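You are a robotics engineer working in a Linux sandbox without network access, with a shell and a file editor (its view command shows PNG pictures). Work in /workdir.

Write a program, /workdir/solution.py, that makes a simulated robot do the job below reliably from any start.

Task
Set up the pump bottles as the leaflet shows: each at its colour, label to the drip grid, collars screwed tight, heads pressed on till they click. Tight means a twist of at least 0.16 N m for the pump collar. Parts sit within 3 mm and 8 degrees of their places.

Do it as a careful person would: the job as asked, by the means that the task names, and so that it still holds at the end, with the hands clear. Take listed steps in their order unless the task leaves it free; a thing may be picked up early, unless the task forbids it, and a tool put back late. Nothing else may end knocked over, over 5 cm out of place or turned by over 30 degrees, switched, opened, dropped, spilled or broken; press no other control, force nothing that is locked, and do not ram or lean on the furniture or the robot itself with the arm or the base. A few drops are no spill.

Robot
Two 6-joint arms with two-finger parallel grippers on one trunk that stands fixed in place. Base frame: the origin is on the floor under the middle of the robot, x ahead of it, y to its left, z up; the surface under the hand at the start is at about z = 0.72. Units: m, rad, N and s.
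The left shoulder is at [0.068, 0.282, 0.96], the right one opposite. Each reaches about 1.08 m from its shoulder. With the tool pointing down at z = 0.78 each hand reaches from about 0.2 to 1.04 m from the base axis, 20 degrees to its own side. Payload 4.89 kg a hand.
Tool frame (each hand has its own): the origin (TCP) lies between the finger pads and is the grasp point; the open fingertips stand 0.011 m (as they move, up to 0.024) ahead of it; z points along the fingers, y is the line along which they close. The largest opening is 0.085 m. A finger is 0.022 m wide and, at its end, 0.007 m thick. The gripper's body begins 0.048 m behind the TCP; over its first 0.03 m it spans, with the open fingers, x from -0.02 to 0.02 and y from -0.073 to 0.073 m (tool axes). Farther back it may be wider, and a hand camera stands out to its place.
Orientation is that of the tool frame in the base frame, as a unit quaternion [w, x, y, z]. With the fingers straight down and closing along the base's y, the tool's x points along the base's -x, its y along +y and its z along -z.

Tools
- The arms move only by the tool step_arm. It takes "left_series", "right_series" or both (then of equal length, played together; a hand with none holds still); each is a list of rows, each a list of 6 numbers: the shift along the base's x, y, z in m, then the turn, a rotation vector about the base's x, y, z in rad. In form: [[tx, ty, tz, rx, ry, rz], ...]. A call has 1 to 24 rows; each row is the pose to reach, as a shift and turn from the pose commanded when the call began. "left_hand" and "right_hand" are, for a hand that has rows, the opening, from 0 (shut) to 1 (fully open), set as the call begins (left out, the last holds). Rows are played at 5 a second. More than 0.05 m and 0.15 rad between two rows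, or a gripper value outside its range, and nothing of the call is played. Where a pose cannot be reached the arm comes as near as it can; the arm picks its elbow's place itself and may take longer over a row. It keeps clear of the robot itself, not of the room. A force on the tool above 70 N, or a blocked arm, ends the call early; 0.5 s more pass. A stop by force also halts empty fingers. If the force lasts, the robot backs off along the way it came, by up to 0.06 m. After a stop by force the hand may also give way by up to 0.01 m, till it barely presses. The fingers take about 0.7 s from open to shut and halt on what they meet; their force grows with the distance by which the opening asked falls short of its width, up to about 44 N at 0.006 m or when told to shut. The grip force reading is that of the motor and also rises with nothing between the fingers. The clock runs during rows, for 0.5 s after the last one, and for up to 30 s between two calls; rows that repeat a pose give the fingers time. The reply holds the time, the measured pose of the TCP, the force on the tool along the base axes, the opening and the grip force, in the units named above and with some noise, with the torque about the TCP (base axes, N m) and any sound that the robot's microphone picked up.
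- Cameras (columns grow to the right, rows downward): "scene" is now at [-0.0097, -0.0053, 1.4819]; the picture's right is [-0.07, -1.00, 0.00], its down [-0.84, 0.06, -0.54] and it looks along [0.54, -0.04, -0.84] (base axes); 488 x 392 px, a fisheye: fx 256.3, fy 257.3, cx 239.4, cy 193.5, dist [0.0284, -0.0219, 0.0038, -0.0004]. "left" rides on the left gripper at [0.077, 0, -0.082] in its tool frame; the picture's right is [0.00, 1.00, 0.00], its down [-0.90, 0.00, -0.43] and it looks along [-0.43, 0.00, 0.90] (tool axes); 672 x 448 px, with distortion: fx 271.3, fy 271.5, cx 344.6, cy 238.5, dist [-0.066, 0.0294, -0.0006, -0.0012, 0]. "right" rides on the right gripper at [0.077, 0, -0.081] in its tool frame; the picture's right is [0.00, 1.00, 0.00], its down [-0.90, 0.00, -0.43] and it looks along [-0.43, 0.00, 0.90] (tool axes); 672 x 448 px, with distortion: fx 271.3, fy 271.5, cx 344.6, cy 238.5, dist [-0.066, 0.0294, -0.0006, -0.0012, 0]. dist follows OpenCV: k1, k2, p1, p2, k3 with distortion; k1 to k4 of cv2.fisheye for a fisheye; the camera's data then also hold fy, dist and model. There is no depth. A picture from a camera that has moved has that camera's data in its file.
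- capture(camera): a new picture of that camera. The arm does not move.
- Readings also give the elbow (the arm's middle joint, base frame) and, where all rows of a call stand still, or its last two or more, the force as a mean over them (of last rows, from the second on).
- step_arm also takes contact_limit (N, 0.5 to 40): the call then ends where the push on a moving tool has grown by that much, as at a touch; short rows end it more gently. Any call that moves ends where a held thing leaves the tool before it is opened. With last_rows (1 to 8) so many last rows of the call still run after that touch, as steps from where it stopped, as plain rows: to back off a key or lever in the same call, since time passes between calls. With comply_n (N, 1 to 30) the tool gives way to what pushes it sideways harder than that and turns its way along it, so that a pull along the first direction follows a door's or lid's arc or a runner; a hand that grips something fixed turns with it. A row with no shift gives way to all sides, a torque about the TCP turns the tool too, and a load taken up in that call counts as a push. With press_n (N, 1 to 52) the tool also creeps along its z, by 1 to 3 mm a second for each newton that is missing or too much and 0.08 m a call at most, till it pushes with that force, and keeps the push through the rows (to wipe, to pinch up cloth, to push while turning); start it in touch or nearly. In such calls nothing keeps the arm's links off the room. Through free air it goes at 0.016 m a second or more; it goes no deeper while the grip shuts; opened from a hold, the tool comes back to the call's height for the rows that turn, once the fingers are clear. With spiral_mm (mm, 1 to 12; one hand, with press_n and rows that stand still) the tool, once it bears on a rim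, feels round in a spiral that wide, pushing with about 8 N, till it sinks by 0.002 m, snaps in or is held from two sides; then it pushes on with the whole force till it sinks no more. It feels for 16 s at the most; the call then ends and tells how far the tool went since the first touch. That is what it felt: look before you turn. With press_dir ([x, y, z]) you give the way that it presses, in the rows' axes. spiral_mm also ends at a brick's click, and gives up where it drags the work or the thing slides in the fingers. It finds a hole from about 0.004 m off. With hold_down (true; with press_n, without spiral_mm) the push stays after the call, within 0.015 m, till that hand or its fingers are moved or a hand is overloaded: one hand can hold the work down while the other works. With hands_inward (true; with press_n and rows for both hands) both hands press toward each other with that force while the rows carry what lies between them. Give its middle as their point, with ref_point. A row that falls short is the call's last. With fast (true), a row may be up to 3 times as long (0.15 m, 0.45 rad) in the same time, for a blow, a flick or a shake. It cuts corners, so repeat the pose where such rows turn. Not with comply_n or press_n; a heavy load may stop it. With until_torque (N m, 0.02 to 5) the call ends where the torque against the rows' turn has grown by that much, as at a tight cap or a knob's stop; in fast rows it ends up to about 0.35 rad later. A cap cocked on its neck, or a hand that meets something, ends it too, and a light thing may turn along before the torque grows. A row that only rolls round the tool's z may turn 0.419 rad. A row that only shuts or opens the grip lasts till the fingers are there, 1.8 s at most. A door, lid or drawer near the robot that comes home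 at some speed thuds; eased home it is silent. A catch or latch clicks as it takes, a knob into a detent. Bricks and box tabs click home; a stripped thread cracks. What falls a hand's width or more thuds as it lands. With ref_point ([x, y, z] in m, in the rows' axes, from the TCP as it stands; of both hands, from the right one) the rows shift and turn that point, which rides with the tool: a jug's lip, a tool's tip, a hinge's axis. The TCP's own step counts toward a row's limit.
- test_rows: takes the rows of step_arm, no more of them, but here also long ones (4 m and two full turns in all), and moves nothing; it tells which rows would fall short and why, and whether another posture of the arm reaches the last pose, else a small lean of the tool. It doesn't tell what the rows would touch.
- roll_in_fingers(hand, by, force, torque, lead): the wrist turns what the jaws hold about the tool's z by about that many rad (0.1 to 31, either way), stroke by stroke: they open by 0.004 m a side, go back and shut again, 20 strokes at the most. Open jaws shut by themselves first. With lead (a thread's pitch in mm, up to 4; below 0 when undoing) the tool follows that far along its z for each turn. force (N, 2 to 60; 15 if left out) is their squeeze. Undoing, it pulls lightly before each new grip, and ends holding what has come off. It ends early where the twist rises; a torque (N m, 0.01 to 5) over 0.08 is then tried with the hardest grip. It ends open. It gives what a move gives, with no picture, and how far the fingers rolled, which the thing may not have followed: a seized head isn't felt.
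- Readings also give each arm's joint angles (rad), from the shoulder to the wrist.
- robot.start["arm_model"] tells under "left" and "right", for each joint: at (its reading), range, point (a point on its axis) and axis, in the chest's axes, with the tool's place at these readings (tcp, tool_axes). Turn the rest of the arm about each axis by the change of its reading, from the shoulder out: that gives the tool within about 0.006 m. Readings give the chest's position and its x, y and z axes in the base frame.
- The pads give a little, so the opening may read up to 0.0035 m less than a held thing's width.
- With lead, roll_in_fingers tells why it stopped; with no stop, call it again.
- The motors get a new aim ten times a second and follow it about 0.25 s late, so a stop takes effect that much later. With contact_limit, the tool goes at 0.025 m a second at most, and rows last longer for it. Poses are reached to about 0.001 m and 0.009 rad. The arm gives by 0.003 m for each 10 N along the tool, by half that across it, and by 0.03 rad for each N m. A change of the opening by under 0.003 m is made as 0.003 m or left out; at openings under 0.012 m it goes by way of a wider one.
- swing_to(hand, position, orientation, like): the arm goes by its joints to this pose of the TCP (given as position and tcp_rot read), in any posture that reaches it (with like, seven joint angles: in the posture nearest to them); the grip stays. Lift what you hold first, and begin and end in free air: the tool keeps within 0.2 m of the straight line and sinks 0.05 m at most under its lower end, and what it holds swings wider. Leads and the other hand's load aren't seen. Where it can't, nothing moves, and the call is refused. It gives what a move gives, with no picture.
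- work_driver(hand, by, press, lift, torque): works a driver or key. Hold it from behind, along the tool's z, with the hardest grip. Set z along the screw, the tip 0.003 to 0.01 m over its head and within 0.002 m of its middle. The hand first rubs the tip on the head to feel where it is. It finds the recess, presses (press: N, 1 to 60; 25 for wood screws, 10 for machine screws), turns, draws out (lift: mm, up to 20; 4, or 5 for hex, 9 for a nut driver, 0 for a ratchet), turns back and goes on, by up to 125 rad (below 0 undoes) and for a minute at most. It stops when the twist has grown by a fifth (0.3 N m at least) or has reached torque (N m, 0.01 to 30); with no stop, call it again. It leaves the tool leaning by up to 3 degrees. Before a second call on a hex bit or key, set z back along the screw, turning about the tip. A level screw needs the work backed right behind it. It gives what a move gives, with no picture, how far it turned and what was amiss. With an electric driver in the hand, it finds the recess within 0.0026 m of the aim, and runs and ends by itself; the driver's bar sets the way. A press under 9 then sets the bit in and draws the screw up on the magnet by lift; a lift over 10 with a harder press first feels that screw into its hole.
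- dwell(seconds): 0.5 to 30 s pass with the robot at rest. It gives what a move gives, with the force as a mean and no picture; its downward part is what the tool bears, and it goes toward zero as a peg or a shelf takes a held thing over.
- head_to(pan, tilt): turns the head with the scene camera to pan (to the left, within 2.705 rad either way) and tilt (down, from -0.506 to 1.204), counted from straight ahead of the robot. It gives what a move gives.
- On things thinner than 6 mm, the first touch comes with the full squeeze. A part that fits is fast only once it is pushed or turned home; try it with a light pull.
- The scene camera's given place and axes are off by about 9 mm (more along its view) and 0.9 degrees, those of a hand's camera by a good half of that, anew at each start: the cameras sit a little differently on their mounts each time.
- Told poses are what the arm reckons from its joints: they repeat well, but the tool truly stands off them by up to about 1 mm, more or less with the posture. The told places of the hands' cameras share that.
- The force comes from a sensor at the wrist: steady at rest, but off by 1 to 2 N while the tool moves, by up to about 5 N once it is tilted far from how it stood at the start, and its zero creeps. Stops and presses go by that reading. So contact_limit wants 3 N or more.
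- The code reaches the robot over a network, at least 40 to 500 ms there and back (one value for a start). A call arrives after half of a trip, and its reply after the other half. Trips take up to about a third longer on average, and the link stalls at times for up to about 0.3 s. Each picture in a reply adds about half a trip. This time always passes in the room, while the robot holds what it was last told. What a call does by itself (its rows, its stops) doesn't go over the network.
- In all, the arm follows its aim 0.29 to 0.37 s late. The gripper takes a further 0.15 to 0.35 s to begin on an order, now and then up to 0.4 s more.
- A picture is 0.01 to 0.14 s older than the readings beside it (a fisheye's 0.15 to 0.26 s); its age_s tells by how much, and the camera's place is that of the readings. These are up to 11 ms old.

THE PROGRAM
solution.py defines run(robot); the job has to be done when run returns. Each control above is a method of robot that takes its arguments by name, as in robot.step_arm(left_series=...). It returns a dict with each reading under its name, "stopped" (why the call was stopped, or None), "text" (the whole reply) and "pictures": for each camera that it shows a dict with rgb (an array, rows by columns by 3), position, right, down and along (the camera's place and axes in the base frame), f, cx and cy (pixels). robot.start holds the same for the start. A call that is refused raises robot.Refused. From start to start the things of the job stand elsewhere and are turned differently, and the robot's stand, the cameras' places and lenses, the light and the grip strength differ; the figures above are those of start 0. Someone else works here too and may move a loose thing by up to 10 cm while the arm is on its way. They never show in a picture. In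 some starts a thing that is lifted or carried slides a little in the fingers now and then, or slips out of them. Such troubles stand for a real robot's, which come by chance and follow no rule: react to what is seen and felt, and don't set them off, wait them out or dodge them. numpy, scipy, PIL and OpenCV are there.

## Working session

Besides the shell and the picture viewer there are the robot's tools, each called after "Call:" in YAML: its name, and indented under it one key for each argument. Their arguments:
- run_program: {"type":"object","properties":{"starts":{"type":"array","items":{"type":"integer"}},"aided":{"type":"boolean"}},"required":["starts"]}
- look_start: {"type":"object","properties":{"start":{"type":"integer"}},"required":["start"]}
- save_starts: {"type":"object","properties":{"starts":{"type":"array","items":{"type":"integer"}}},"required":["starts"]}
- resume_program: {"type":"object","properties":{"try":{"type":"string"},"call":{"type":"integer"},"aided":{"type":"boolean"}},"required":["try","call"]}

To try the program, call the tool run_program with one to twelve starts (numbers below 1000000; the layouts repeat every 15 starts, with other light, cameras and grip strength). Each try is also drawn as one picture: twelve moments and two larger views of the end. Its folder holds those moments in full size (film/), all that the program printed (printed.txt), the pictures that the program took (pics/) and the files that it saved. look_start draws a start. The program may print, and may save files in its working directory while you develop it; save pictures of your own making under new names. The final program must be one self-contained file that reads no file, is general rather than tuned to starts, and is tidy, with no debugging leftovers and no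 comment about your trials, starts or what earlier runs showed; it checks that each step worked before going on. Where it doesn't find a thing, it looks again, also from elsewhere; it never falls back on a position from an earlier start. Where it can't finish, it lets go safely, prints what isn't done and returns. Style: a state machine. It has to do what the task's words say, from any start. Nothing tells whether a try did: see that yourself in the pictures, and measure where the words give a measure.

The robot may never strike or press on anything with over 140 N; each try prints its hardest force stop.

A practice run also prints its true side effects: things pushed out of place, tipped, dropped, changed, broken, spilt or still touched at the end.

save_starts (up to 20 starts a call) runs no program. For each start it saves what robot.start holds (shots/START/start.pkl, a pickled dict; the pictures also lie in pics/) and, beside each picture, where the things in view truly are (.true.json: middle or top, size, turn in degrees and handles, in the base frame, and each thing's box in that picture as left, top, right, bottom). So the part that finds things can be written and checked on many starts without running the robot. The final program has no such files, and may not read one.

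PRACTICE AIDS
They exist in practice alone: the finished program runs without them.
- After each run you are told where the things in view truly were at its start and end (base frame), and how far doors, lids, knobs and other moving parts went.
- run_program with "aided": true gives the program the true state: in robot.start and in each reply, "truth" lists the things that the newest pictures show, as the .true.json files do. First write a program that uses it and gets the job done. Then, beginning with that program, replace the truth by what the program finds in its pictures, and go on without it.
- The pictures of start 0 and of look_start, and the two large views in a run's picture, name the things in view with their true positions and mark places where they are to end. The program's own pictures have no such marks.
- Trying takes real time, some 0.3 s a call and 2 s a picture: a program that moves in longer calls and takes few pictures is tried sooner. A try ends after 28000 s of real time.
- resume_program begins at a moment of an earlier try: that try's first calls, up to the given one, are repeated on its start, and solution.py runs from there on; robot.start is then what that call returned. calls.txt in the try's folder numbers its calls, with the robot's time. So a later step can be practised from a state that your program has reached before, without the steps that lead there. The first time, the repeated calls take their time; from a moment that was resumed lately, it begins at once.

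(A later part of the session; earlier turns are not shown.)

```bash
cd /workdir && ls && wc -l src/*.py && cat src/a_geom.py src/b_shapes.py
```

```text
dev
pics
runs
shots
solution.py
src
start0
  217 src/a_geom.py
  125 src/b_shapes.py
  148 src/c_view.py
  106 src/d_search.py
   77 src/e_arm.py
  673 total
import enum
import itertools
from dataclasses import dataclass
from functools import cached_property

import cv2
import numpy as np
from scipy.optimize import least_squares
from scipy.spatial.transform import Rotation

MM = 0.001
DEG = np.pi / 180
EX, EY, EZ = np.eye(3)


# ----------------------------------------------------------------------------------------------
# Geometry
# ----------------------------------------------------------------------------------------------

def unit(v):
    return v / np.maximum(np.linalg.norm(v, axis=-1, keepdims=True), 1e-12)


def turn(vector):
    return cv2.Rodrigues(np.asarray(vector, float))[0]


def turn_of(matrix):
    return Rotation.from_matrix(matrix).as_rotvec()


def ramp(value, low, high):
    return np.clip((value - low) / (high - low), 0, 1)


def wrap(angle, period=2 * np.pi):
    return (angle + period / 2) % period - period / 2


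class Pose:
    """A rigid frame: origin p and axes R (columns)."""

    def __init__(self, p=(0, 0, 0), R=np.eye(3)):
        self.p, self.R = np.array(p, float), np.array(R, float)

    @staticmethod
    def upright(x, y, z, yaw=0.0):
        return Pose((x, y, z), turn(EZ * yaw))

    def __matmul__(self, other):
        return Pose(self.at(other.p), self.R @ other.R)

    def inverse(self):
        return Pose(-self.p @ self.R, self.R.T)

    def at(self, local):
        return np.asarray(local, float) @ self.R.T + self.p

    def local(self, points):
        return (np.asarray(points, float) - self.p) @ self.R

    def shifted(self, shift):
        return Pose(self.p + shift, self.R)

    def raised(self, height):
        return self.shifted(EZ * height)

    def spun(self, angle):
        """Turned about the vertical through its own origin."""
        return Pose(self.p, turn(EZ * angle) @ self.R)

    def twisted(self, twist):
        """Moved by a twist: the shift of the base's origin, then a rotation vector."""
        spin, at = twist[3:], self.p
        return Pose(at + twist[:3] + np.cross(spin, at), turn(spin) @ self.R)

    @property
    def yaw(self):
        return np.arctan2(self.R[1, 0] - self.R[0, 1], self.R[0, 0] + self.R[1, 1])

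    @property
    def lean(self):
        return np.arccos(np.clip(self.R[2, 2], -1, 1))

    def distance(self, other):
        return np.linalg.norm(self.p - other.p)

    def angle(self, other):
        return np.linalg.norm(turn_of(self.R @ other.R.T))


def slide(direction, spread):
    """A freedom of a fit: a shift along a direction, with its expected spread."""
    return np.r_[direction, 0, 0, 0] * spread


def swing(axis, pivot, spread):
    """A freedom of a fit: a turn about an axis through a pivot, with its expected spread."""
    return np.r_[np.cross(pivot, axis), axis] * spread


# ----------------------------------------------------------------------------------------------
# Shapes: edges to look for, and solids that hide them (given in mm)
# ----------------------------------------------------------------------------------------------

class Shape:
    def __init__(self, spacing=2.0):
        self.spacing = spacing * MM
        self.points, self.tangents, self.facings = np.zeros((3, 0, 3))
        self.radii = np.zeros(0)
        self.solids, self.hollows = [], []
        self.low, self.high = np.full(3, np.inf), np.full(3, -np.inf)

    def _add(self, points, tangents, radius=0.0, facing=(0, 0, 0)):
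        self.points = np.vstack([self.points, points])
        self.tangents = np.vstack([self.tangents, np.broadcast_to(tangents, points.shape)])
        self.facings = np.vstack([self.facings, np.broadcast_to(facing, points.shape)])
        self.radii = np.r_[self.radii, np.full(len(points), radius)]

    def line(self, a, b, radius=0.0, facing=(0, 0, 0)):
        """A sharp edge or, with a radius, the outlines of a rod (of its quarter that faces one way)."""
        a, b = np.array(a) * MM, np.array(b) * MM
        n = max(1, int(np.linalg.norm(b - a) / self.spacing + 0.37))
        points = a + np.outer((np.arange(n) + 1) / (n + 1), b - a)
        for side in ((1, -1) if radius else (0,)):
            self._add(points, unit(b - a), side * radius * MM, facing)

    def rectangle(self, middle, a, b, trim=1.0):
        middle, a, b = (np.array(v, float) for v in (middle, a, b))
        for along, across in ((a, b), (b, a)):
            along = along - unit(along) * trim
            for side in (-1, 1):
                self.line(middle + side * across - along, middle + side * across + along)

    def circle(self, z, radius):
        n = max(16, 4 * int(1.57 * radius * MM / self.spacing + 0.63))
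        angle = (np.arange(n) + 0.5) * 2 * np.pi / n
        c, s = np.cos(angle), np.sin(angle)
        self._add(np.c_[radius * c, radius * s, np.full(n, z)] * MM, np.c_[-s, c, 0 * c])

    def _solid(self, depth, low, high, hollow):
        (self.hollows if hollow else self.solids).append(depth)
        self.low, self.high = np.minimum(self.low, low), np.maximum(self.high, high)

    def block(self, low, high, rounding=0.0, hollow=False):
        low, high, r = np.array(low) * MM, np.array(high) * MM, rounding * MM

        def depth(p):
            q = np.abs(p - (low + high) / 2) - (high - low) / 2 + r
            return r - np.linalg.norm(np.maximum(q, 0), axis=-1) - np.minimum(q.max(-1), 0)
        self._solid(depth, low, high, hollow)

    def rounded_block(self, low, high, rounding):
        """A solid block with its outline."""
        self.block(low, high, rounding)
        middle, half = np.add(low, high) / 2, np.subtract(high, low) / 2 - rounding
        for axis, first, second in itertools.product(range(3), (-1, 1), (-1, 1)):
            facing, along = np.roll([0, first, second], axis), np.eye(3)[axis]
            self.line(middle + (facing - along) * half, middle + (facing + along) * half, rounding, unit(facing))

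    def drum(self, z0, z1, radius, hollow=False):
        z0, z1, r = z0 * MM, z1 * MM, radius * MM

        def depth(p):
            return np.minimum(r - np.hypot(p[..., 0], p[..., 1]), np.minimum(p[..., 2] - z0, z1 - p[..., 2]))
        self._solid(depth, (-r, -r, z0), (r, r, z1), hollow)

    def carrying(self, other, height):
        """This shape with another one on its axis, both taken as solid."""
        s, lift = Shape(), EZ * height
        s._add(self.points, self.tangents, self.radii, self.facings)
        s._add(other.points + lift, other.tangents, other.radii, other.facings)
        for solid in self.solids:
            s._solid(solid, self.low, self.high, False)
        for solid in other.solids:
            s._solid(lambda p, solid=solid: solid(p - lift), other.low + lift, other.high + lift, False)
        return s

    def depth(self, points):
        """How deep points lie inside the shape; below zero, how far outside."""
        depth = np.max([solid(points) for solid in self.solids], axis=0)
        for hollow in self.hollows:
            depth = np.minimum(depth, -hollow(points))
        return depth

    @cached_property
    def skin(self):
        """Points spread over the shape's surface."""
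        axes = [np.linspace(a, b, int((b - a) / (4 * MM)) + 2) for a, b in zip(self.low, self.high)]
        points = np.stack(np.meshgrid(*axes), -1).reshape(-1, 3)
        return points[np.abs(self.depth(points) - 1 * MM) < 2 * MM]

    def edges(self, eye):
        """The edge points that show from a point of the shape's own frame, and their directions."""
        sight = eye - self.points
        sight = sight - self.tangents * np.sum(sight * self.tangents, 1, keepdims=True)
        sine = np.clip(np.abs(self.radii) / np.linalg.norm(sight, axis=1), 0, 1)[:, None]
        aside = np.cross(self.tangents, unit(sight)) * np.sign(self.radii)[:, None]
        outward = aside * np.sqrt(1 - sine ** 2) + unit(sight) * sine
        points = self.points + np.abs(self.radii)[:, None] * outward
        shown = np.sum((outward - 0.7 * self.facings) * self.facings, 1) >= 0
        shown &= ~self.hides(points, eye, -0.15 * MM)
        return points[shown], self.tangents[shown]

    def hides(self, points, eye, margin):
        """Which points have this shape, grown by a margin, between them and the eye."""
        ray = eye - points
        ray = np.where(np.abs(ray) < 1e-9, 1e-9, ray)
        pad = max(margin, 0)
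        a, b = (self.low - pad - points) / ray, (self.high + pad - points) / ray
        near, far = np.maximum(np.minimum(a, b).max(1), 0), np.minimum(np.maximum(a, b).min(1), 1)
        crossing = np.flatnonzero(near < far)
        steps = near[crossing, None] + (far - near)[crossing, None] * np.linspace(0, 1, 28) ** 1.6
        depth = self.depth(points[crossing, None] + steps[..., None] * ray[crossing, None])
        hidden = np.zeros(len(points), bool)
        hidden[crossing] = depth.max(1) > -margin
        return hidden


# ----------------------------------------------------------------------------------------------
# The things of the job. Each stands on its frame's origin; label, spout and grid face its -y.
# ----------------------------------------------------------------------------------------------

TABLE_Z = 0.720
TRAY_Z = TABLE_Z + 4 * MM
RACK_Z = TABLE_Z + 93 * MM
POCKET_X = (-75.0, 0.0, 75.0)
POCKET_Y = 32.15
GRID_Y = -43.0
STAND_FLOOR = 12.0
STAND_TOP = 40.0
BOTTLE_HEIGHT = 114.0
COLOURS = ("teal", "orange", "purple")


def stand_shape():
    s = Shape(4)
    s.block((-117, -2, 0), (117, 69, STAND_TOP))
    s.block((-117, -68.7, 0), (117, 69, STAND_FLOOR))
    s.block((-100.5, GRID_Y - 23.5, 0), (100.5, GRID_Y + 23.5, 16.6))
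    s.block((-95.8, GRID_Y - 18.8, STAND_FLOOR), (95.8, GRID_Y + 18.8, 30), hollow=True)
    for x in POCKET_X:
        s.block((x - 23.2, POCKET_Y - 23.2, STAND_FLOOR), (x + 23.2, POCKET_Y + 23.2, 60), hollow=True)
        s.rectangle((x, POCKET_Y, STAND_TOP), (23.2, 0, 0), (0, 23.2, 0))
        s.rectangle((x, 1.87, STAND_TOP + 0.2), (20, 0, 0), (0, 4.27, 0))
        s.line((x - 19, -2.4, 24.4), (x + 19, -2.4, 24.4))
        for side in (-20, 20):
            s.line((x + side, -2.4, 24.4), (x + side, -2.4, STAND_TOP))
    s.line((-117, 69, STAND_TOP), (117, 69, STAND_TOP))
    for side in (-117, 117):
        s.line((side, -2, STAND_TOP), (side, 69, STAND_TOP))
        s.line((side, -68.7, STAND_FLOOR), (side, -2, STAND_FLOOR))
    s.rectangle((0, GRID_Y, 16.6), (95.8, 0, 0), (0, 18.8, 0))
    s.rectangle((0, GRID_Y, 16.6), (100.5, 0, 0), (0, 23.5, 0))
    return s


def grid_shape():
    s = Shape(6)
    s.rounded_block((-95, -18, 0), (95, 18, 14), 1.0)
    for x in np.arange(-9, 10) * 9.32:
        s.rectangle((x, 0, 14), (2.25, 0, 0), (0, 16, 0))
    return s


def bottle_shape():
    s = Shape(3)
    s.rounded_block((-22.55, -22.55, 0), (22.55, 22.55, 98.2), 5.4)
    s.rectangle((0, -22.7, 64), (16.6, 0, 0), (0, 0, 21.15))
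    s.spacing = 1.5 * MM
    s.drum(97, BOTTLE_HEIGHT, 12)
    s.drum(98, 120, 8, hollow=True)
    s.circle(BOTTLE_HEIGHT, 8)
    s.circle(BOTTLE_HEIGHT - 0.3, 12)
    s.line((0, 0, 100), (0, 0, 113), 12)
    return s


def insert_shape():
    """Its origin is under the flange."""
    s = Shape(1.5)
    for bottom, top, radius in ((0, 3, 11.85), (3, 16.2, 7.05), (16.2, 30.3, 3.5)):
        s.drum(bottom, top, radius)
        s.circle(top - (0.8 if bottom == 0 else 0), radius)
        s.line((0, 0, bottom), (0, 0, top), radius)
    s.drum(-30, 0, 7.5)
    s.drum(-84, 0, 2.3)
    s.line((0, 0, -84), (0, 0, -40), 2.3)
    return s


def collar_shape():
    s = Shape(1.5)
    s.drum(0, 17, 15.15)
    s.drum(-1, 30, 7.3, hollow=True)
    s.circle(17, 15.15)
    s.circle(17, 7.3)
    return s


def head_shape():
    s = Shape(1.5)
    s.drum(0, 16, 10.35)
    s.block((-2.8, -29, 10.05), (2.8, 0, 15.65), 2.8)
    s.circle(16, 10.35)
    s.circle(0, 10.35)
    s.line((0, 0, 0), (0, 0, 16), 10.35)
    s.line((0, -11, 12.85), (0, -25, 12.85), 2.8)
    return s


def rack_shape():
    """The bridge in which the inserts hang; its origin is on its top."""
    s = Shape()
    s.block((-95, -18, -12), (95, 18, -1.5))
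    for side in (-91, 91):
        s.block((side - 4, -18, -89), (side + 4, 18, -1.5))
    return s


def fingertip(opening):
    """How far the fingertips stand ahead of the TCP at this opening."""
    link = 57.15 * MM
    return 24.3 * MM - link + np.sqrt(link ** 2 - (opening / 2 - 5.2 * MM) ** 2)


def gripper_shape(opening):
    """In the tool's frame."""
    s = Shape()
    half, tip = opening / 2 / MM, fingertip(opening) / MM
    for side in (-1, 1):
        for width, inner, outer, back, front in ((11, half, half + 7.5, tip - 38, tip),
                                                 (8, half + 1, half + 13.5, tip - 50, tip - 7),
                                                 (19, half + 2, half + 17, tip - 60, tip - 42),
                                                 (19, min(half + 2, half / 2 + 9), 70, tip - 100, tip - 54)):
            s.block((-width, min(side * inner, side * outer), back), (width, max(side * inner, side * outer), front))
    s.block((-30, -40, -130), (30, 40, -68))
    return s


STAND, RACK, GRID, BOTTLE = stand_shape(), rack_shape(), grid_shape(), bottle_shape()
INSERT, COLLAR, HEAD = insert_shape(), collar_shape(), head_shape()
```

```bash
cd /workdir && cat src/c_view.py src/d_search.py src/e_arm.py
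```

```text
# ----------------------------------------------------------------------------------------------
# Pictures, and fitting shapes to their edges
# ----------------------------------------------------------------------------------------------

def told_pose(picture):
    axes = np.column_stack([picture["right"], picture["down"], picture["along"]])
    return Pose(picture["position"], Rotation.from_matrix(axes).as_matrix())


class View:
    """A picture of a hand camera. The mount is the camera's true pose in its told pose."""

    def __init__(self, picture, mount, screens=()):
        self.rgb = np.asarray(picture["rgb"], np.float32)
        self.smooth = cv2.GaussianBlur(self.rgb, (0, 0), 0.6)
        self.told = told_pose(picture)
        self.camera = self.told @ mount
        self.focal = np.array([picture["f"], picture["fy"]])
        self.centre = np.array([picture["cx"], picture["cy"]])
        self.dist = np.array(picture["dist"], float)
        self.size = np.array(self.rgb.shape[1::-1])
        self.screens = list(screens)

    @cached_property
    def features(self):
        """Maps of how teal, purple, orange, colourless and dark the picture is."""
        level = np.log(self.smooth + 8)
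        red, blue = level[..., 0] - level[..., 1], level[..., 2] - level[..., 1]
        maps = {"teal": ramp(-red - np.maximum(blue, 0), 0.18, 0.5),
                "purple": ramp(np.minimum(2 * red, blue), 0.12, 0.32),
                "orange": ramp(np.minimum(1.5 * red, -blue), 0.42, 0.58),
                "grey": 1 - ramp(np.hypot(red, blue), 0.1, 0.25),
                "dark": -level.mean(-1)}
        maps["vivid"] = np.max([maps[colour] for colour in COLOURS], axis=0)
        return maps

    def feature(self, name, points):
        return self.sample(self.project(points), self.features[name])

    def project(self, points, camera=None):
        local = (camera or self.camera).local(points)
        xy = np.clip(local[..., :2] / np.maximum(local[..., 2:], 1e-4), -3, 3)
        x, y = xy[..., 0], xy[..., 1]
        k1, k2, p1, p2, k3 = self.dist
        r2 = x * x + y * y
        gain = 1 + r2 * (k1 + r2 * (k2 + r2 * k3))
        bent = np.stack([x * gain + 2 * p1 * x * y + p2 * (r2 + 2 * x * x),
                         y * gain + 2 * p2 * x * y + p1 * (r2 + 2 * y * y)], -1)
        return bent * self.focal + self.centre

    def inside(self, pixels, border=3):
        return np.all((pixels >= border) & (pixels <= self.size - 1 - border), axis=-1)

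    def sample(self, pixels, image=None):
        image = self.smooth if image is None else image
        flat = np.asarray(pixels, np.float32).reshape(-1, 2)
        padded = np.resize(flat, (len(flat) // 1024 + 1, 1024, 2))
        values = cv2.remap(image, padded, None, cv2.INTER_LINEAR, borderMode=cv2.BORDER_REPLICATE)
        return values.reshape(-1, *image.shape[2:])[:len(flat)].reshape(*pixels.shape[:-1], *image.shape[2:])

    def sees(self, points, screens=()):
        """Which points lie in the picture with none of the known things before them."""
        seen = self.inside(self.project(points))
        for shape, pose in (*self.screens, *screens):
            seen &= ~shape.hides(pose.local(points), pose.local(self.camera.p), 1.2 * MM)
        return seen

    def outline(self, shape, pose, screens=()):
        """The shape's visible edge points (own frame), their pixels and the edges' normals there."""
        points, tangents = shape.edges(pose.local(self.camera.p))
        keep = self.sees(pose.at(points), screens)
        points, tangents = points[keep], tangents[keep]
        pixels = self.project(pose.at(points))
        along = unit(self.project(pose.at(points + tangents * 1e-4)) - pixels)
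        return points, pixels, along[:, ::-1] * (1, -1)

    def find_edges(self, pixels, normals, reach):
        """Offset of the best edge within reach of each pixel along its normal, and its strength."""
        offsets = np.arange(-reach - 1.5, reach + 1.6, 0.5)
        along = normals[:, ::-1] * (1, -1)
        line = pixels[:, None] + offsets[:, None] * normals[:, None]
        profile = sum(self.sample(line + side * along[:, None]) for side in (-1.2, 0, 1.2)) / 3
        slope = np.linalg.norm(profile[:, 2:] - profile[:, :-2], axis=-1)
        before, here, after = slope[:, :-2], slope[:, 1:-1], slope[:, 2:]
        offsets = offsets[2:-2]
        worth = np.where((here >= before) & (here > after), np.sqrt(here), 0) * np.exp(-0.7 * (offsets / reach) ** 2)
        best = np.arange(len(pixels)), worth.argmax(1)
        curve = np.minimum(before[best] - 2 * here[best] + after[best], -1e-6)
        found = offsets[best[1]] + 0.25 * (before[best] - after[best]) / curve
        strength = np.where(worth[best] > 0, here[best], 0)
        return np.where(strength > 0, found, 0), strength


class Fit:
    """Outcome of a fit: the pose, how many edge points were expected and the share that was found."""

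    def __init__(self, pose, mount, count, support, scatter):
        self.pose, self.mount, self.count, self.support, self.scatter = pose, mount, count, support, scatter


def fit_shape(shape, pose, views, freedoms, reaches=(5, 3, 2, 1.5), screens=(), mount_spread=None):
    """Move a shape within its freedoms until its edges lie on those of the pictures.

    With mount_spread the camera's mount is fitted along with it and the views are updated.
    """
    freedoms = np.array(freedoms)
    n = len(freedoms)
    amounts = np.zeros(n + (0 if mount_spread is None else 6))
    first_mount = views[0].told.inverse() @ views[0].camera

    def poses(x):
        if mount_spread is None:
            return pose.twisted(x[:n] @ freedoms), first_mount
        change = x[n:] * mount_spread
        return pose.twisted(x[:n] @ freedoms), first_mount @ Pose(change[:3], turn(change[3:]))

    def misses(x, matches):
        placed, mount = poses(x)
        return np.concatenate([np.sum((view.project(placed.at(points), view.told @ mount) - found) * normals, 1)
                               for view, points, normals, found in matches])

    for reach in reaches:
        matches, strengths = [], []
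        for view in views:
            points, pixels, normals = view.outline(shape, poses(amounts)[0], screens)
            if len(points):
                offsets, strength = view.find_edges(pixels, normals, reach)
                matches.append((view, points, normals, pixels + offsets[:, None] * normals))
                strengths.append(strength)
        if not matches:
            return Fit(pose, first_mount, 0, 0.0, np.inf)
        strength = np.concatenate(strengths)
        trust = np.clip((strength - 3) / 20, 0, 1)
        miss = misses(amounts, matches)
        slopes = np.column_stack([(misses(amounts + 1e-3 * e, matches) - miss) / 1e-3 for e in np.eye(len(amounts))])
        step = np.zeros(len(amounts))
        for scale in reach * np.array([0.8, 0.6, 0.4, 0.3, 0.25, 0.25]):
            weights = trust / (1 + ((miss + slopes @ step) / scale) ** 2) ** 2
            step = -np.linalg.solve(slopes.T * weights @ slopes + np.eye(len(step)), slopes.T * weights @ miss + amounts)
        amounts = amounts + step
        if mount_spread is not None:
            for view in views:
                view.camera = view.told @ poses(amounts)[1]
    miss = np.abs(misses(amounts, matches))
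    good = (miss < 0.8) & (strength > 7)
    return Fit(*poses(amounts), len(miss), good.mean(), np.sqrt(np.mean(miss[good] ** 2)) if good.any() else np.inf)


# ----------------------------------------------------------------------------------------------
# Finding things by their colours
# ----------------------------------------------------------------------------------------------

def ring(radius, z, count=8):
    angle = np.arange(count) * 2 * np.pi / count
    return [(radius * np.cos(a), radius * np.sin(a), z) for a in angle]


def lattice(xs, ys, z):
    return [(x, y, z) for x in xs for y in ys]


class Clue:
    """A feature that is stronger, by about the full amount, at some points of a thing than at others (mm)."""

    def __init__(self, feature, inside, outside, full):
        self.feature = feature
        self.points = np.array(inside + outside) * MM
        self.weights = np.r_[np.ones(len(inside)) / len(inside), -np.ones(len(outside)) / max(len(outside), 1)] / full

    def rate(self, view, origins, yaws):
        c, s = np.cos(yaws)[:, None], np.sin(yaws)[:, None]
        x, y, z = self.points.T
        points = origins[:, None] + np.stack([c * x - s * y, s * x + c * y, 0 * c + z], -1)
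        return view.feature(self.feature, points) @ self.weights


@dataclass(eq=False)
class Kind:
    """How a thing looks. Its first clue doesn't depend on how it is turned."""
    name: str
    shape: Shape
    clues: list
    yaws: range         # degrees: the turns that look different
    floor: float        # the height at which it stands
    support: float      # the share of its edges that must be found


def bottle_clues(colour):
    return [Clue(colour, ring(17, 98), ring(42, 98), 0.7),
            Clue(colour, ring(12, 12, 4) + ring(12, 30, 4), [], 0.8),
            Clue(colour, lattice((-19, 0, 19), (-19, 19), 98) + lattice((-19, 19), (0,), 98),
                 lattice((-28, 28), (-12, 12), 98) + lattice((-12, 12), (-28, 28), 98), 0.6)]


TABS = [lattice((x - 14, x, x + 14), (1, 3), STAND_TOP) for x in POCKET_X]
STAND_KIND = Kind("stand", STAND, [
    Clue("vivid", ring(2, STAND_TOP, 3), ring(27, STAND_TOP, 6), 0.7),
    *[Clue("vivid", tab, lattice((x - 27, x + 27), (2,), STAND_TOP) + lattice((x,), (-22,), STAND_TOP), 0.8)
      for tab, x in zip(TABS, POCKET_X)]], range(0, 360, 3), TABLE_Z, 0.65)
GRID_KIND = Kind("drip grid", GRID, [
    Clue("grey", ring(10, 14, 4), ring(45, 14), 0.7),
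    Clue("grey", lattice(range(-80, 81, 40), (-13, 13), 14), lattice(range(-80, 81, 40), (-27, 27), 10), 0.9),
    *[Clue("grey", lattice((side * 86, side * 90, side * 93), (-8, 8), 14),
           lattice((side * 98, side * 101, side * 105), (-8, 8), 10), 0.8) for side in (-1, 1)]],
    range(0, 180, 3), TRAY_Z, 0.55)
BOTTLE_KINDS = {colour: Kind(f"{colour} bottle", BOTTLE, bottle_clues(colour), range(0, 90, 6), TRAY_Z, 0.55)
                for colour in COLOURS}
INSERT_KIND = Kind("insert", INSERT, [
    Clue("grey", ring(9, 2), ring(16, 0), 0.8),
    Clue("grey", lattice((0,), (0,), 15) + lattice((0,), (0,), 28), [], 0.9),
    Clue("dark", ring(16, 0), ring(3, 3, 3) + ring(1, 28, 3), 0.3)], range(1), RACK_Z, 0.5)
COLLAR_KIND = Kind("collar", COLLAR, [
    Clue("dark", ring(3.5, 17, 4), ring(11.3, 17), 1.4),
    Clue("grey", ring(11.3, 17), ring(23, 10), 0.6)], range(1), TRAY_Z, 0.6)
HEAD_KIND = Kind("head", HEAD, [
    Clue("dark", ring(7, 13, 6), ring(20, 9), 0.7),
    Clue("dark", ring(18, 13, 12), ring(7, 13, 6) + ring(26, 13, 6), -0.3),
    Clue("grey", ring(6, 14, 6), ring(20, 9), 0.7),
    Clue("dark", lattice((0,), (-17, -21, -25), 13), lattice((-8, 8), (-17, -21, -25), 13), 0.6)],
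    range(0, 360, 6), TRAY_Z, 0.45)


def places_around(centre, radius, z, step=2 * MM):
    x, y = (a.ravel() for a in np.meshgrid(*[np.arange(-radius, radius, step)] * 2))
    return (np.c_[x, y, 0 * x] + (centre[0], centre[1], z))[np.hypot(x, y) < radius]


def spot(kind, view, origins, most=5):
    """The poses, among these origins, at which a picture's colours best suit a thing."""
    middle = EZ * kind.clues[0].points[0, 2]
    origins = origins[view.inside(view.project(origins + middle), 8)]
    yaws, score = np.zeros(len(origins)), np.ones(len(origins))
    for number, clue in enumerate(kind.clues):
        if number == 1:
            best = np.argsort(-score)[:3000]
            best = np.repeat(best[view.sees(origins[best] + middle)], len(kind.yaws))
            origins, score, yaws = origins[best], score[best], np.resize(kind.yaws, len(best)) * DEG
        rating = clue.rate(view, origins, yaws)
        keep = rating > 0.3
        origins, yaws, score = origins[keep], yaws[keep], (score * np.minimum(rating, 1.5))[keep]
    poses = []
    while len(score) and len(poses) < most:
        best = score.argmax()
        poses.append(Pose.upright(*origins[best], yaws[best]))
        keep = (np.linalg.norm(origins - origins[best], axis=1) > 15 * MM) | (np.abs(wrap(yaws - yaws[best])) > 1.6) & (kind is STAND_KIND)
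        origins, yaws, score = origins[keep], yaws[keep], score[keep]
    return poses


def standing(pose, spread=4 * MM, height=0.4 * MM):
    """The freedoms of a thing that stands upright."""
    return [slide(EX, spread), slide(EY, spread), slide(EZ, height), swing(EZ, pose.p, 3 * DEG)]


# ----------------------------------------------------------------------------------------------
# The working arm and its camera
# ----------------------------------------------------------------------------------------------

FULL_OPENING = 0.085


def tool_axes(heading, tilt=0.0):
    """The tool pointing down, then leant by tilt toward a heading; its camera trails behind."""
    return turn(EZ * heading) @ turn(-EY * tilt) @ np.diag([-1.0, 1.0, -1.0])


class Arm:
    def __init__(self, robot, side):
        self.robot, self.side = robot, side
        self.reply = robot.start
        self.pose = self.measured()
        self.mount = Pose()
        self.told_mounts = []
        self._note_camera(robot.start["pictures"][side])

    def reading(self, name):
        return np.array(self.reply[f"{self.side}_{name}"])

    def measured(self):
        w, x, y, z = self.reading("tcp_rot")
        return Pose(self.reading("position"), Rotation.from_quat([x, y, z, w]).as_matrix())

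    @property
    def opening(self):
        return float(self.reading("opening"))

    def _note_camera(self, picture):
        """Average the camera's told place on the tool; it then gives the tool's pose with less noise."""
        told = told_pose(picture)
        self.told_mounts.append(self.measured().inverse() @ told)
        turns = Rotation.from_matrix([m.R for m in self.told_mounts])
        self.told_mount = Pose(np.median([m.p for m in self.told_mounts], 0), turns.mean().as_matrix())
        self.pose = told @ self.told_mount.inverse()

    def look(self):
        picture = self.robot.capture(camera=self.side)["pictures"][self.side]
        self._note_camera(picture)
        return View(picture, self.mount, [(gripper_shape(self.opening), self.pose)])

    def call(self, control, **arguments):
        self.reply = getattr(self.robot, control)(**arguments)
        self.pose = self.measured()
        return self.reply

    def play(self, poses, opening=None, **options):
        """Play poses as rows; tells whether they ran to their end."""
        for first in range(0, len(poses), 24):
            batch = poses[first:first + 24]
            options[f"{self.side}_series"] = [np.r_[p.p - self.pose.p, turn_of(p.R @ self.pose.R.T)].tolist() for p in batch]
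            if opening is not None:
                options[f"{self.side}_hand"] = float(np.clip(opening / FULL_OPENING, 0, 1))
            if self.call("step_arm", **options)["stopped"]:
                return False
            if self.pose.distance(batch[-1]) < 1.5 * MM and "press_n" not in options:
                self.pose = batch[-1]
        return True

    def move(self, *goals, stride=0.04, rest=1, opening=None, **options):
        """Go through the goals in straight lines, a stride for each row, and rest at the last."""
        poses, start = [], self.pose
        for goal in goals:
            spin = turn_of(goal.R @ start.R.T)
            n = int(max(start.distance(goal) / stride, np.linalg.norm(spin) / 0.14)) + 1
            poses += [Pose(start.p + (goal.p - start.p) * k / n, turn(spin * k / n) @ start.R) for k in range(1, n + 1)]
            start = goal
        return self.play(poses + [start] * rest, opening, **options)

    def set_fingers(self, opening):
        return self.play([self.pose], opening)
```

```bash
cd /workdir && cat dev/base.py dev/t9.py dev/t12.py; cat dev/exp4.py; nproc
```

```text
import sys,glob,os,json,pickle,time
sys.path.insert(0,'/workdir/dev')
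for _f in sorted(glob.glob('/workdir/src/[a-e]_*.py')): exec(open(_f).read())
from util import load,save
def fmt(p): return '%s yaw %.2f lean %.2f'%((p.p*1e3).round(2),p.yaw/DEG,p.lean/DEG)
CAM=Pose([0.07675,0,-0.0814],Rotation.from_matrix(np.array([[0,1,0],[-0.9026,0,-0.4305],[-0.4305,0,0.9026]]).T).as_matrix())
def mkview(path,mount=Pose(),w=0.085):
    v=View(load(path),mount); v.screens=[(gripper_shape(w),v.told@CAM.inverse())]; return v
def tile(ims,cols):
    h=max(i.shape[0] for i in ims); w=max(i.shape[1] for i in ims); rows=(len(ims)+cols-1)//cols
    W=np.zeros((rows*h,cols*w,3),'u1')
    for k,i in enumerate(ims): W[(k//cols)*h:(k//cols)*h+i.shape[0],(k%cols)*w:(k%cols)*w+i.shape[1]]=i
    return W
def draw(view,items,scale=3,crop=None):
    im=cv2.resize(view.rgb.astype('u1'),None,fx=scale,fy=scale,interpolation=cv2.INTER_CUBIC); allp=[]
    for it in items:
        pts,px,nr=view.outline(it[0],it[1],it[2] if len(it)>2 else ())
        if not len(px): continue
        allp.append(px); off,st=view.find_edges(px,nr,1.5)
        for p,o,s in zip(px,off,st):
            q=(p+0.5)*scale-0.5
            cv2.circle(im,(int(q[0]*8),int(q[1]*8)),7,(0,255,0) if abs(o)<0.8 and s>7 else (255,0,0),-1,cv2.LINE_AA,3)
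    if crop=='auto' and allp:
        a=np.vstack(allp); lo=np.maximum(a.min(0)-12,0).astype(int); hi=(a.max(0)+12).astype(int); crop=(*lo,*hi)
    if crop is not None and crop!='auto': im=im[crop[1]*scale:crop[3]*scale,crop[0]*scale:crop[2]*scale]
    return im
M13=Pose(np.array([-1.46,1.66,-3.3])*MM,turn(np.array([-0.18,-0.06,-0.89])*DEG))
exec(open('/workdir/dev/base.py').read())
def truth(s):
    th={}
    for f in glob.glob(f'/workdir/shots/{s%15}/pics/*.true.json'):
        for t in json.load(open(f))['things']: th[(t['name'],tuple(t['centre']))]=t
    T={}
    for k in sorted(th): T.setdefault(k[0],[]).append(th[k])
    return T
RUNS={int(d.split('start')[1]):d for d in glob.glob('/workdir/runs/01[23]_start*')}
def pics(s): return sorted(glob.glob(RUNS[s]+'/pics/*left.png'))[1:]
exec(open('/workdir/dev/t9.py').read())
MO=pickle.load(open('dev/mounts.pkl','rb'))
K={'bamboo bottle stand':STAND_KIND,'drip grid':GRID_KIND,'pump insert':INSERT_KIND,'pump collar':COLLAR_KIND,'pump head':HEAD_KIND,**{c+' bottle':k for c,k in BOTTLE_KINDS.items()}}
import re
def fulltruth(s):
    T=truth(s); return T
for s in map(int,sys.argv[1:]):
    T=truth(s); V=[mkview(p,Pose(*MO[s][:2])) for p in pics(s)[:6]]
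    for name,k in K.items():
        t0=time.time(); tr=[Pose.upright(*t['centre'][:2],k.floor,t['yaw']*DEG) for t in T.get(name,[])]
        if k is HEAD_KIND: tr=[Pose(p.at((0,.0095,0)),p.R) for p in tr]
        O=places_around((0.7,0.1),0.6,k.floor); c=[(i,p) for i,v in enumerate(V) for p in spot(k,v,O)]; t1=time.time()
        good={}; bad=[]
        for i,p in c:
            f=fit_shape(k.shape,p,V,standing(p),(3,2,1.5))
            d=[f.pose.distance(q) for q in tr]
            if d and min(d)<0.004: good.setdefault(int(np.argmin(d)),[]).append('%.2f'%f.support+('/%.0f'%(wrap(f.pose.yaw-tr[np.argmin(d)].yaw,np.pi/2 if 'e bottle' in name or 'l bottle' in name else np.pi if k is GRID_KIND else 2*np.pi)/DEG) if len(k.yaws)>1 else ''))
            else: bad.append((round(float(f.support),2),f.count,int(1e3*min(d+[9]))))
        print(s,'%-13s'%k.name,'%.1f %.1f'%(t1-t0,time.time()-t1),len(good),'/',len(tr),[max(g) +'x%d'%len(g) for g in good.values()],'bad',len(bad),sorted(bad)[::-1][:2])
exec_marker=None
def truth(robot):
    T={}
    for t in robot.start['truth']: T.setdefault(t['name'],[]).append(t)
    return T
def run(robot):
    a=Arm(robot,'left'); T=truth(robot)
    r=Arm(robot,'right'); r.move(Pose([*r.pose.p[:2],1.1],r.pose.R),Pose([0.35,-0.55,1.1],r.pose.R))
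    base=np.array([0.06,0.42,0])
    a.move(Pose([*a.pose.p[:2],1.08],a.pose.R))
    for rad,tilt,azs in((0.58,0,(5,-25,-55)),(0.78,15,(-55,-25,5))):
        for az in azs:
            az*=DEG
            a.move(Pose(base+[rad*np.cos(az),rad*np.sin(az),1.08],tool_axes(az,tilt*DEG)),rest=2); a.look()
    def vp(t,az,tilt,d,up=8):
        R=tool_axes(az,tilt); c=Pose((0,0,0),R)@a.told_mount; ax=c.R@np.array([0,-np.sin(up*DEG),np.cos(up*DEG)])
        return Pose(np.array(t)-ax*d-c.p,R)
    t=T['bamboo bottle stand'][0]; S=Pose.upright(*t['centre'][:2],0.72,t['yaw']*DEG)
    for az,tilt in((70,0),(0,25),(-65,0),(0,-10)):
        a.move(vp(S.at((0,0,0.025)),S.yaw+(90+az)*DEG,tilt*DEG,0.24),rest=2); a.look()
    a.move(a.pose.raised(0.08))
    c=np.mean([t['centre'] for t in T['pump collar']],0)
    a.move(vp(c,-45*DEG,0,0.3),rest=2); a.look()
    a.move(vp((0.93,0.3,0.76),0,15*DEG,0.3),rest=2); a.look()
2
```

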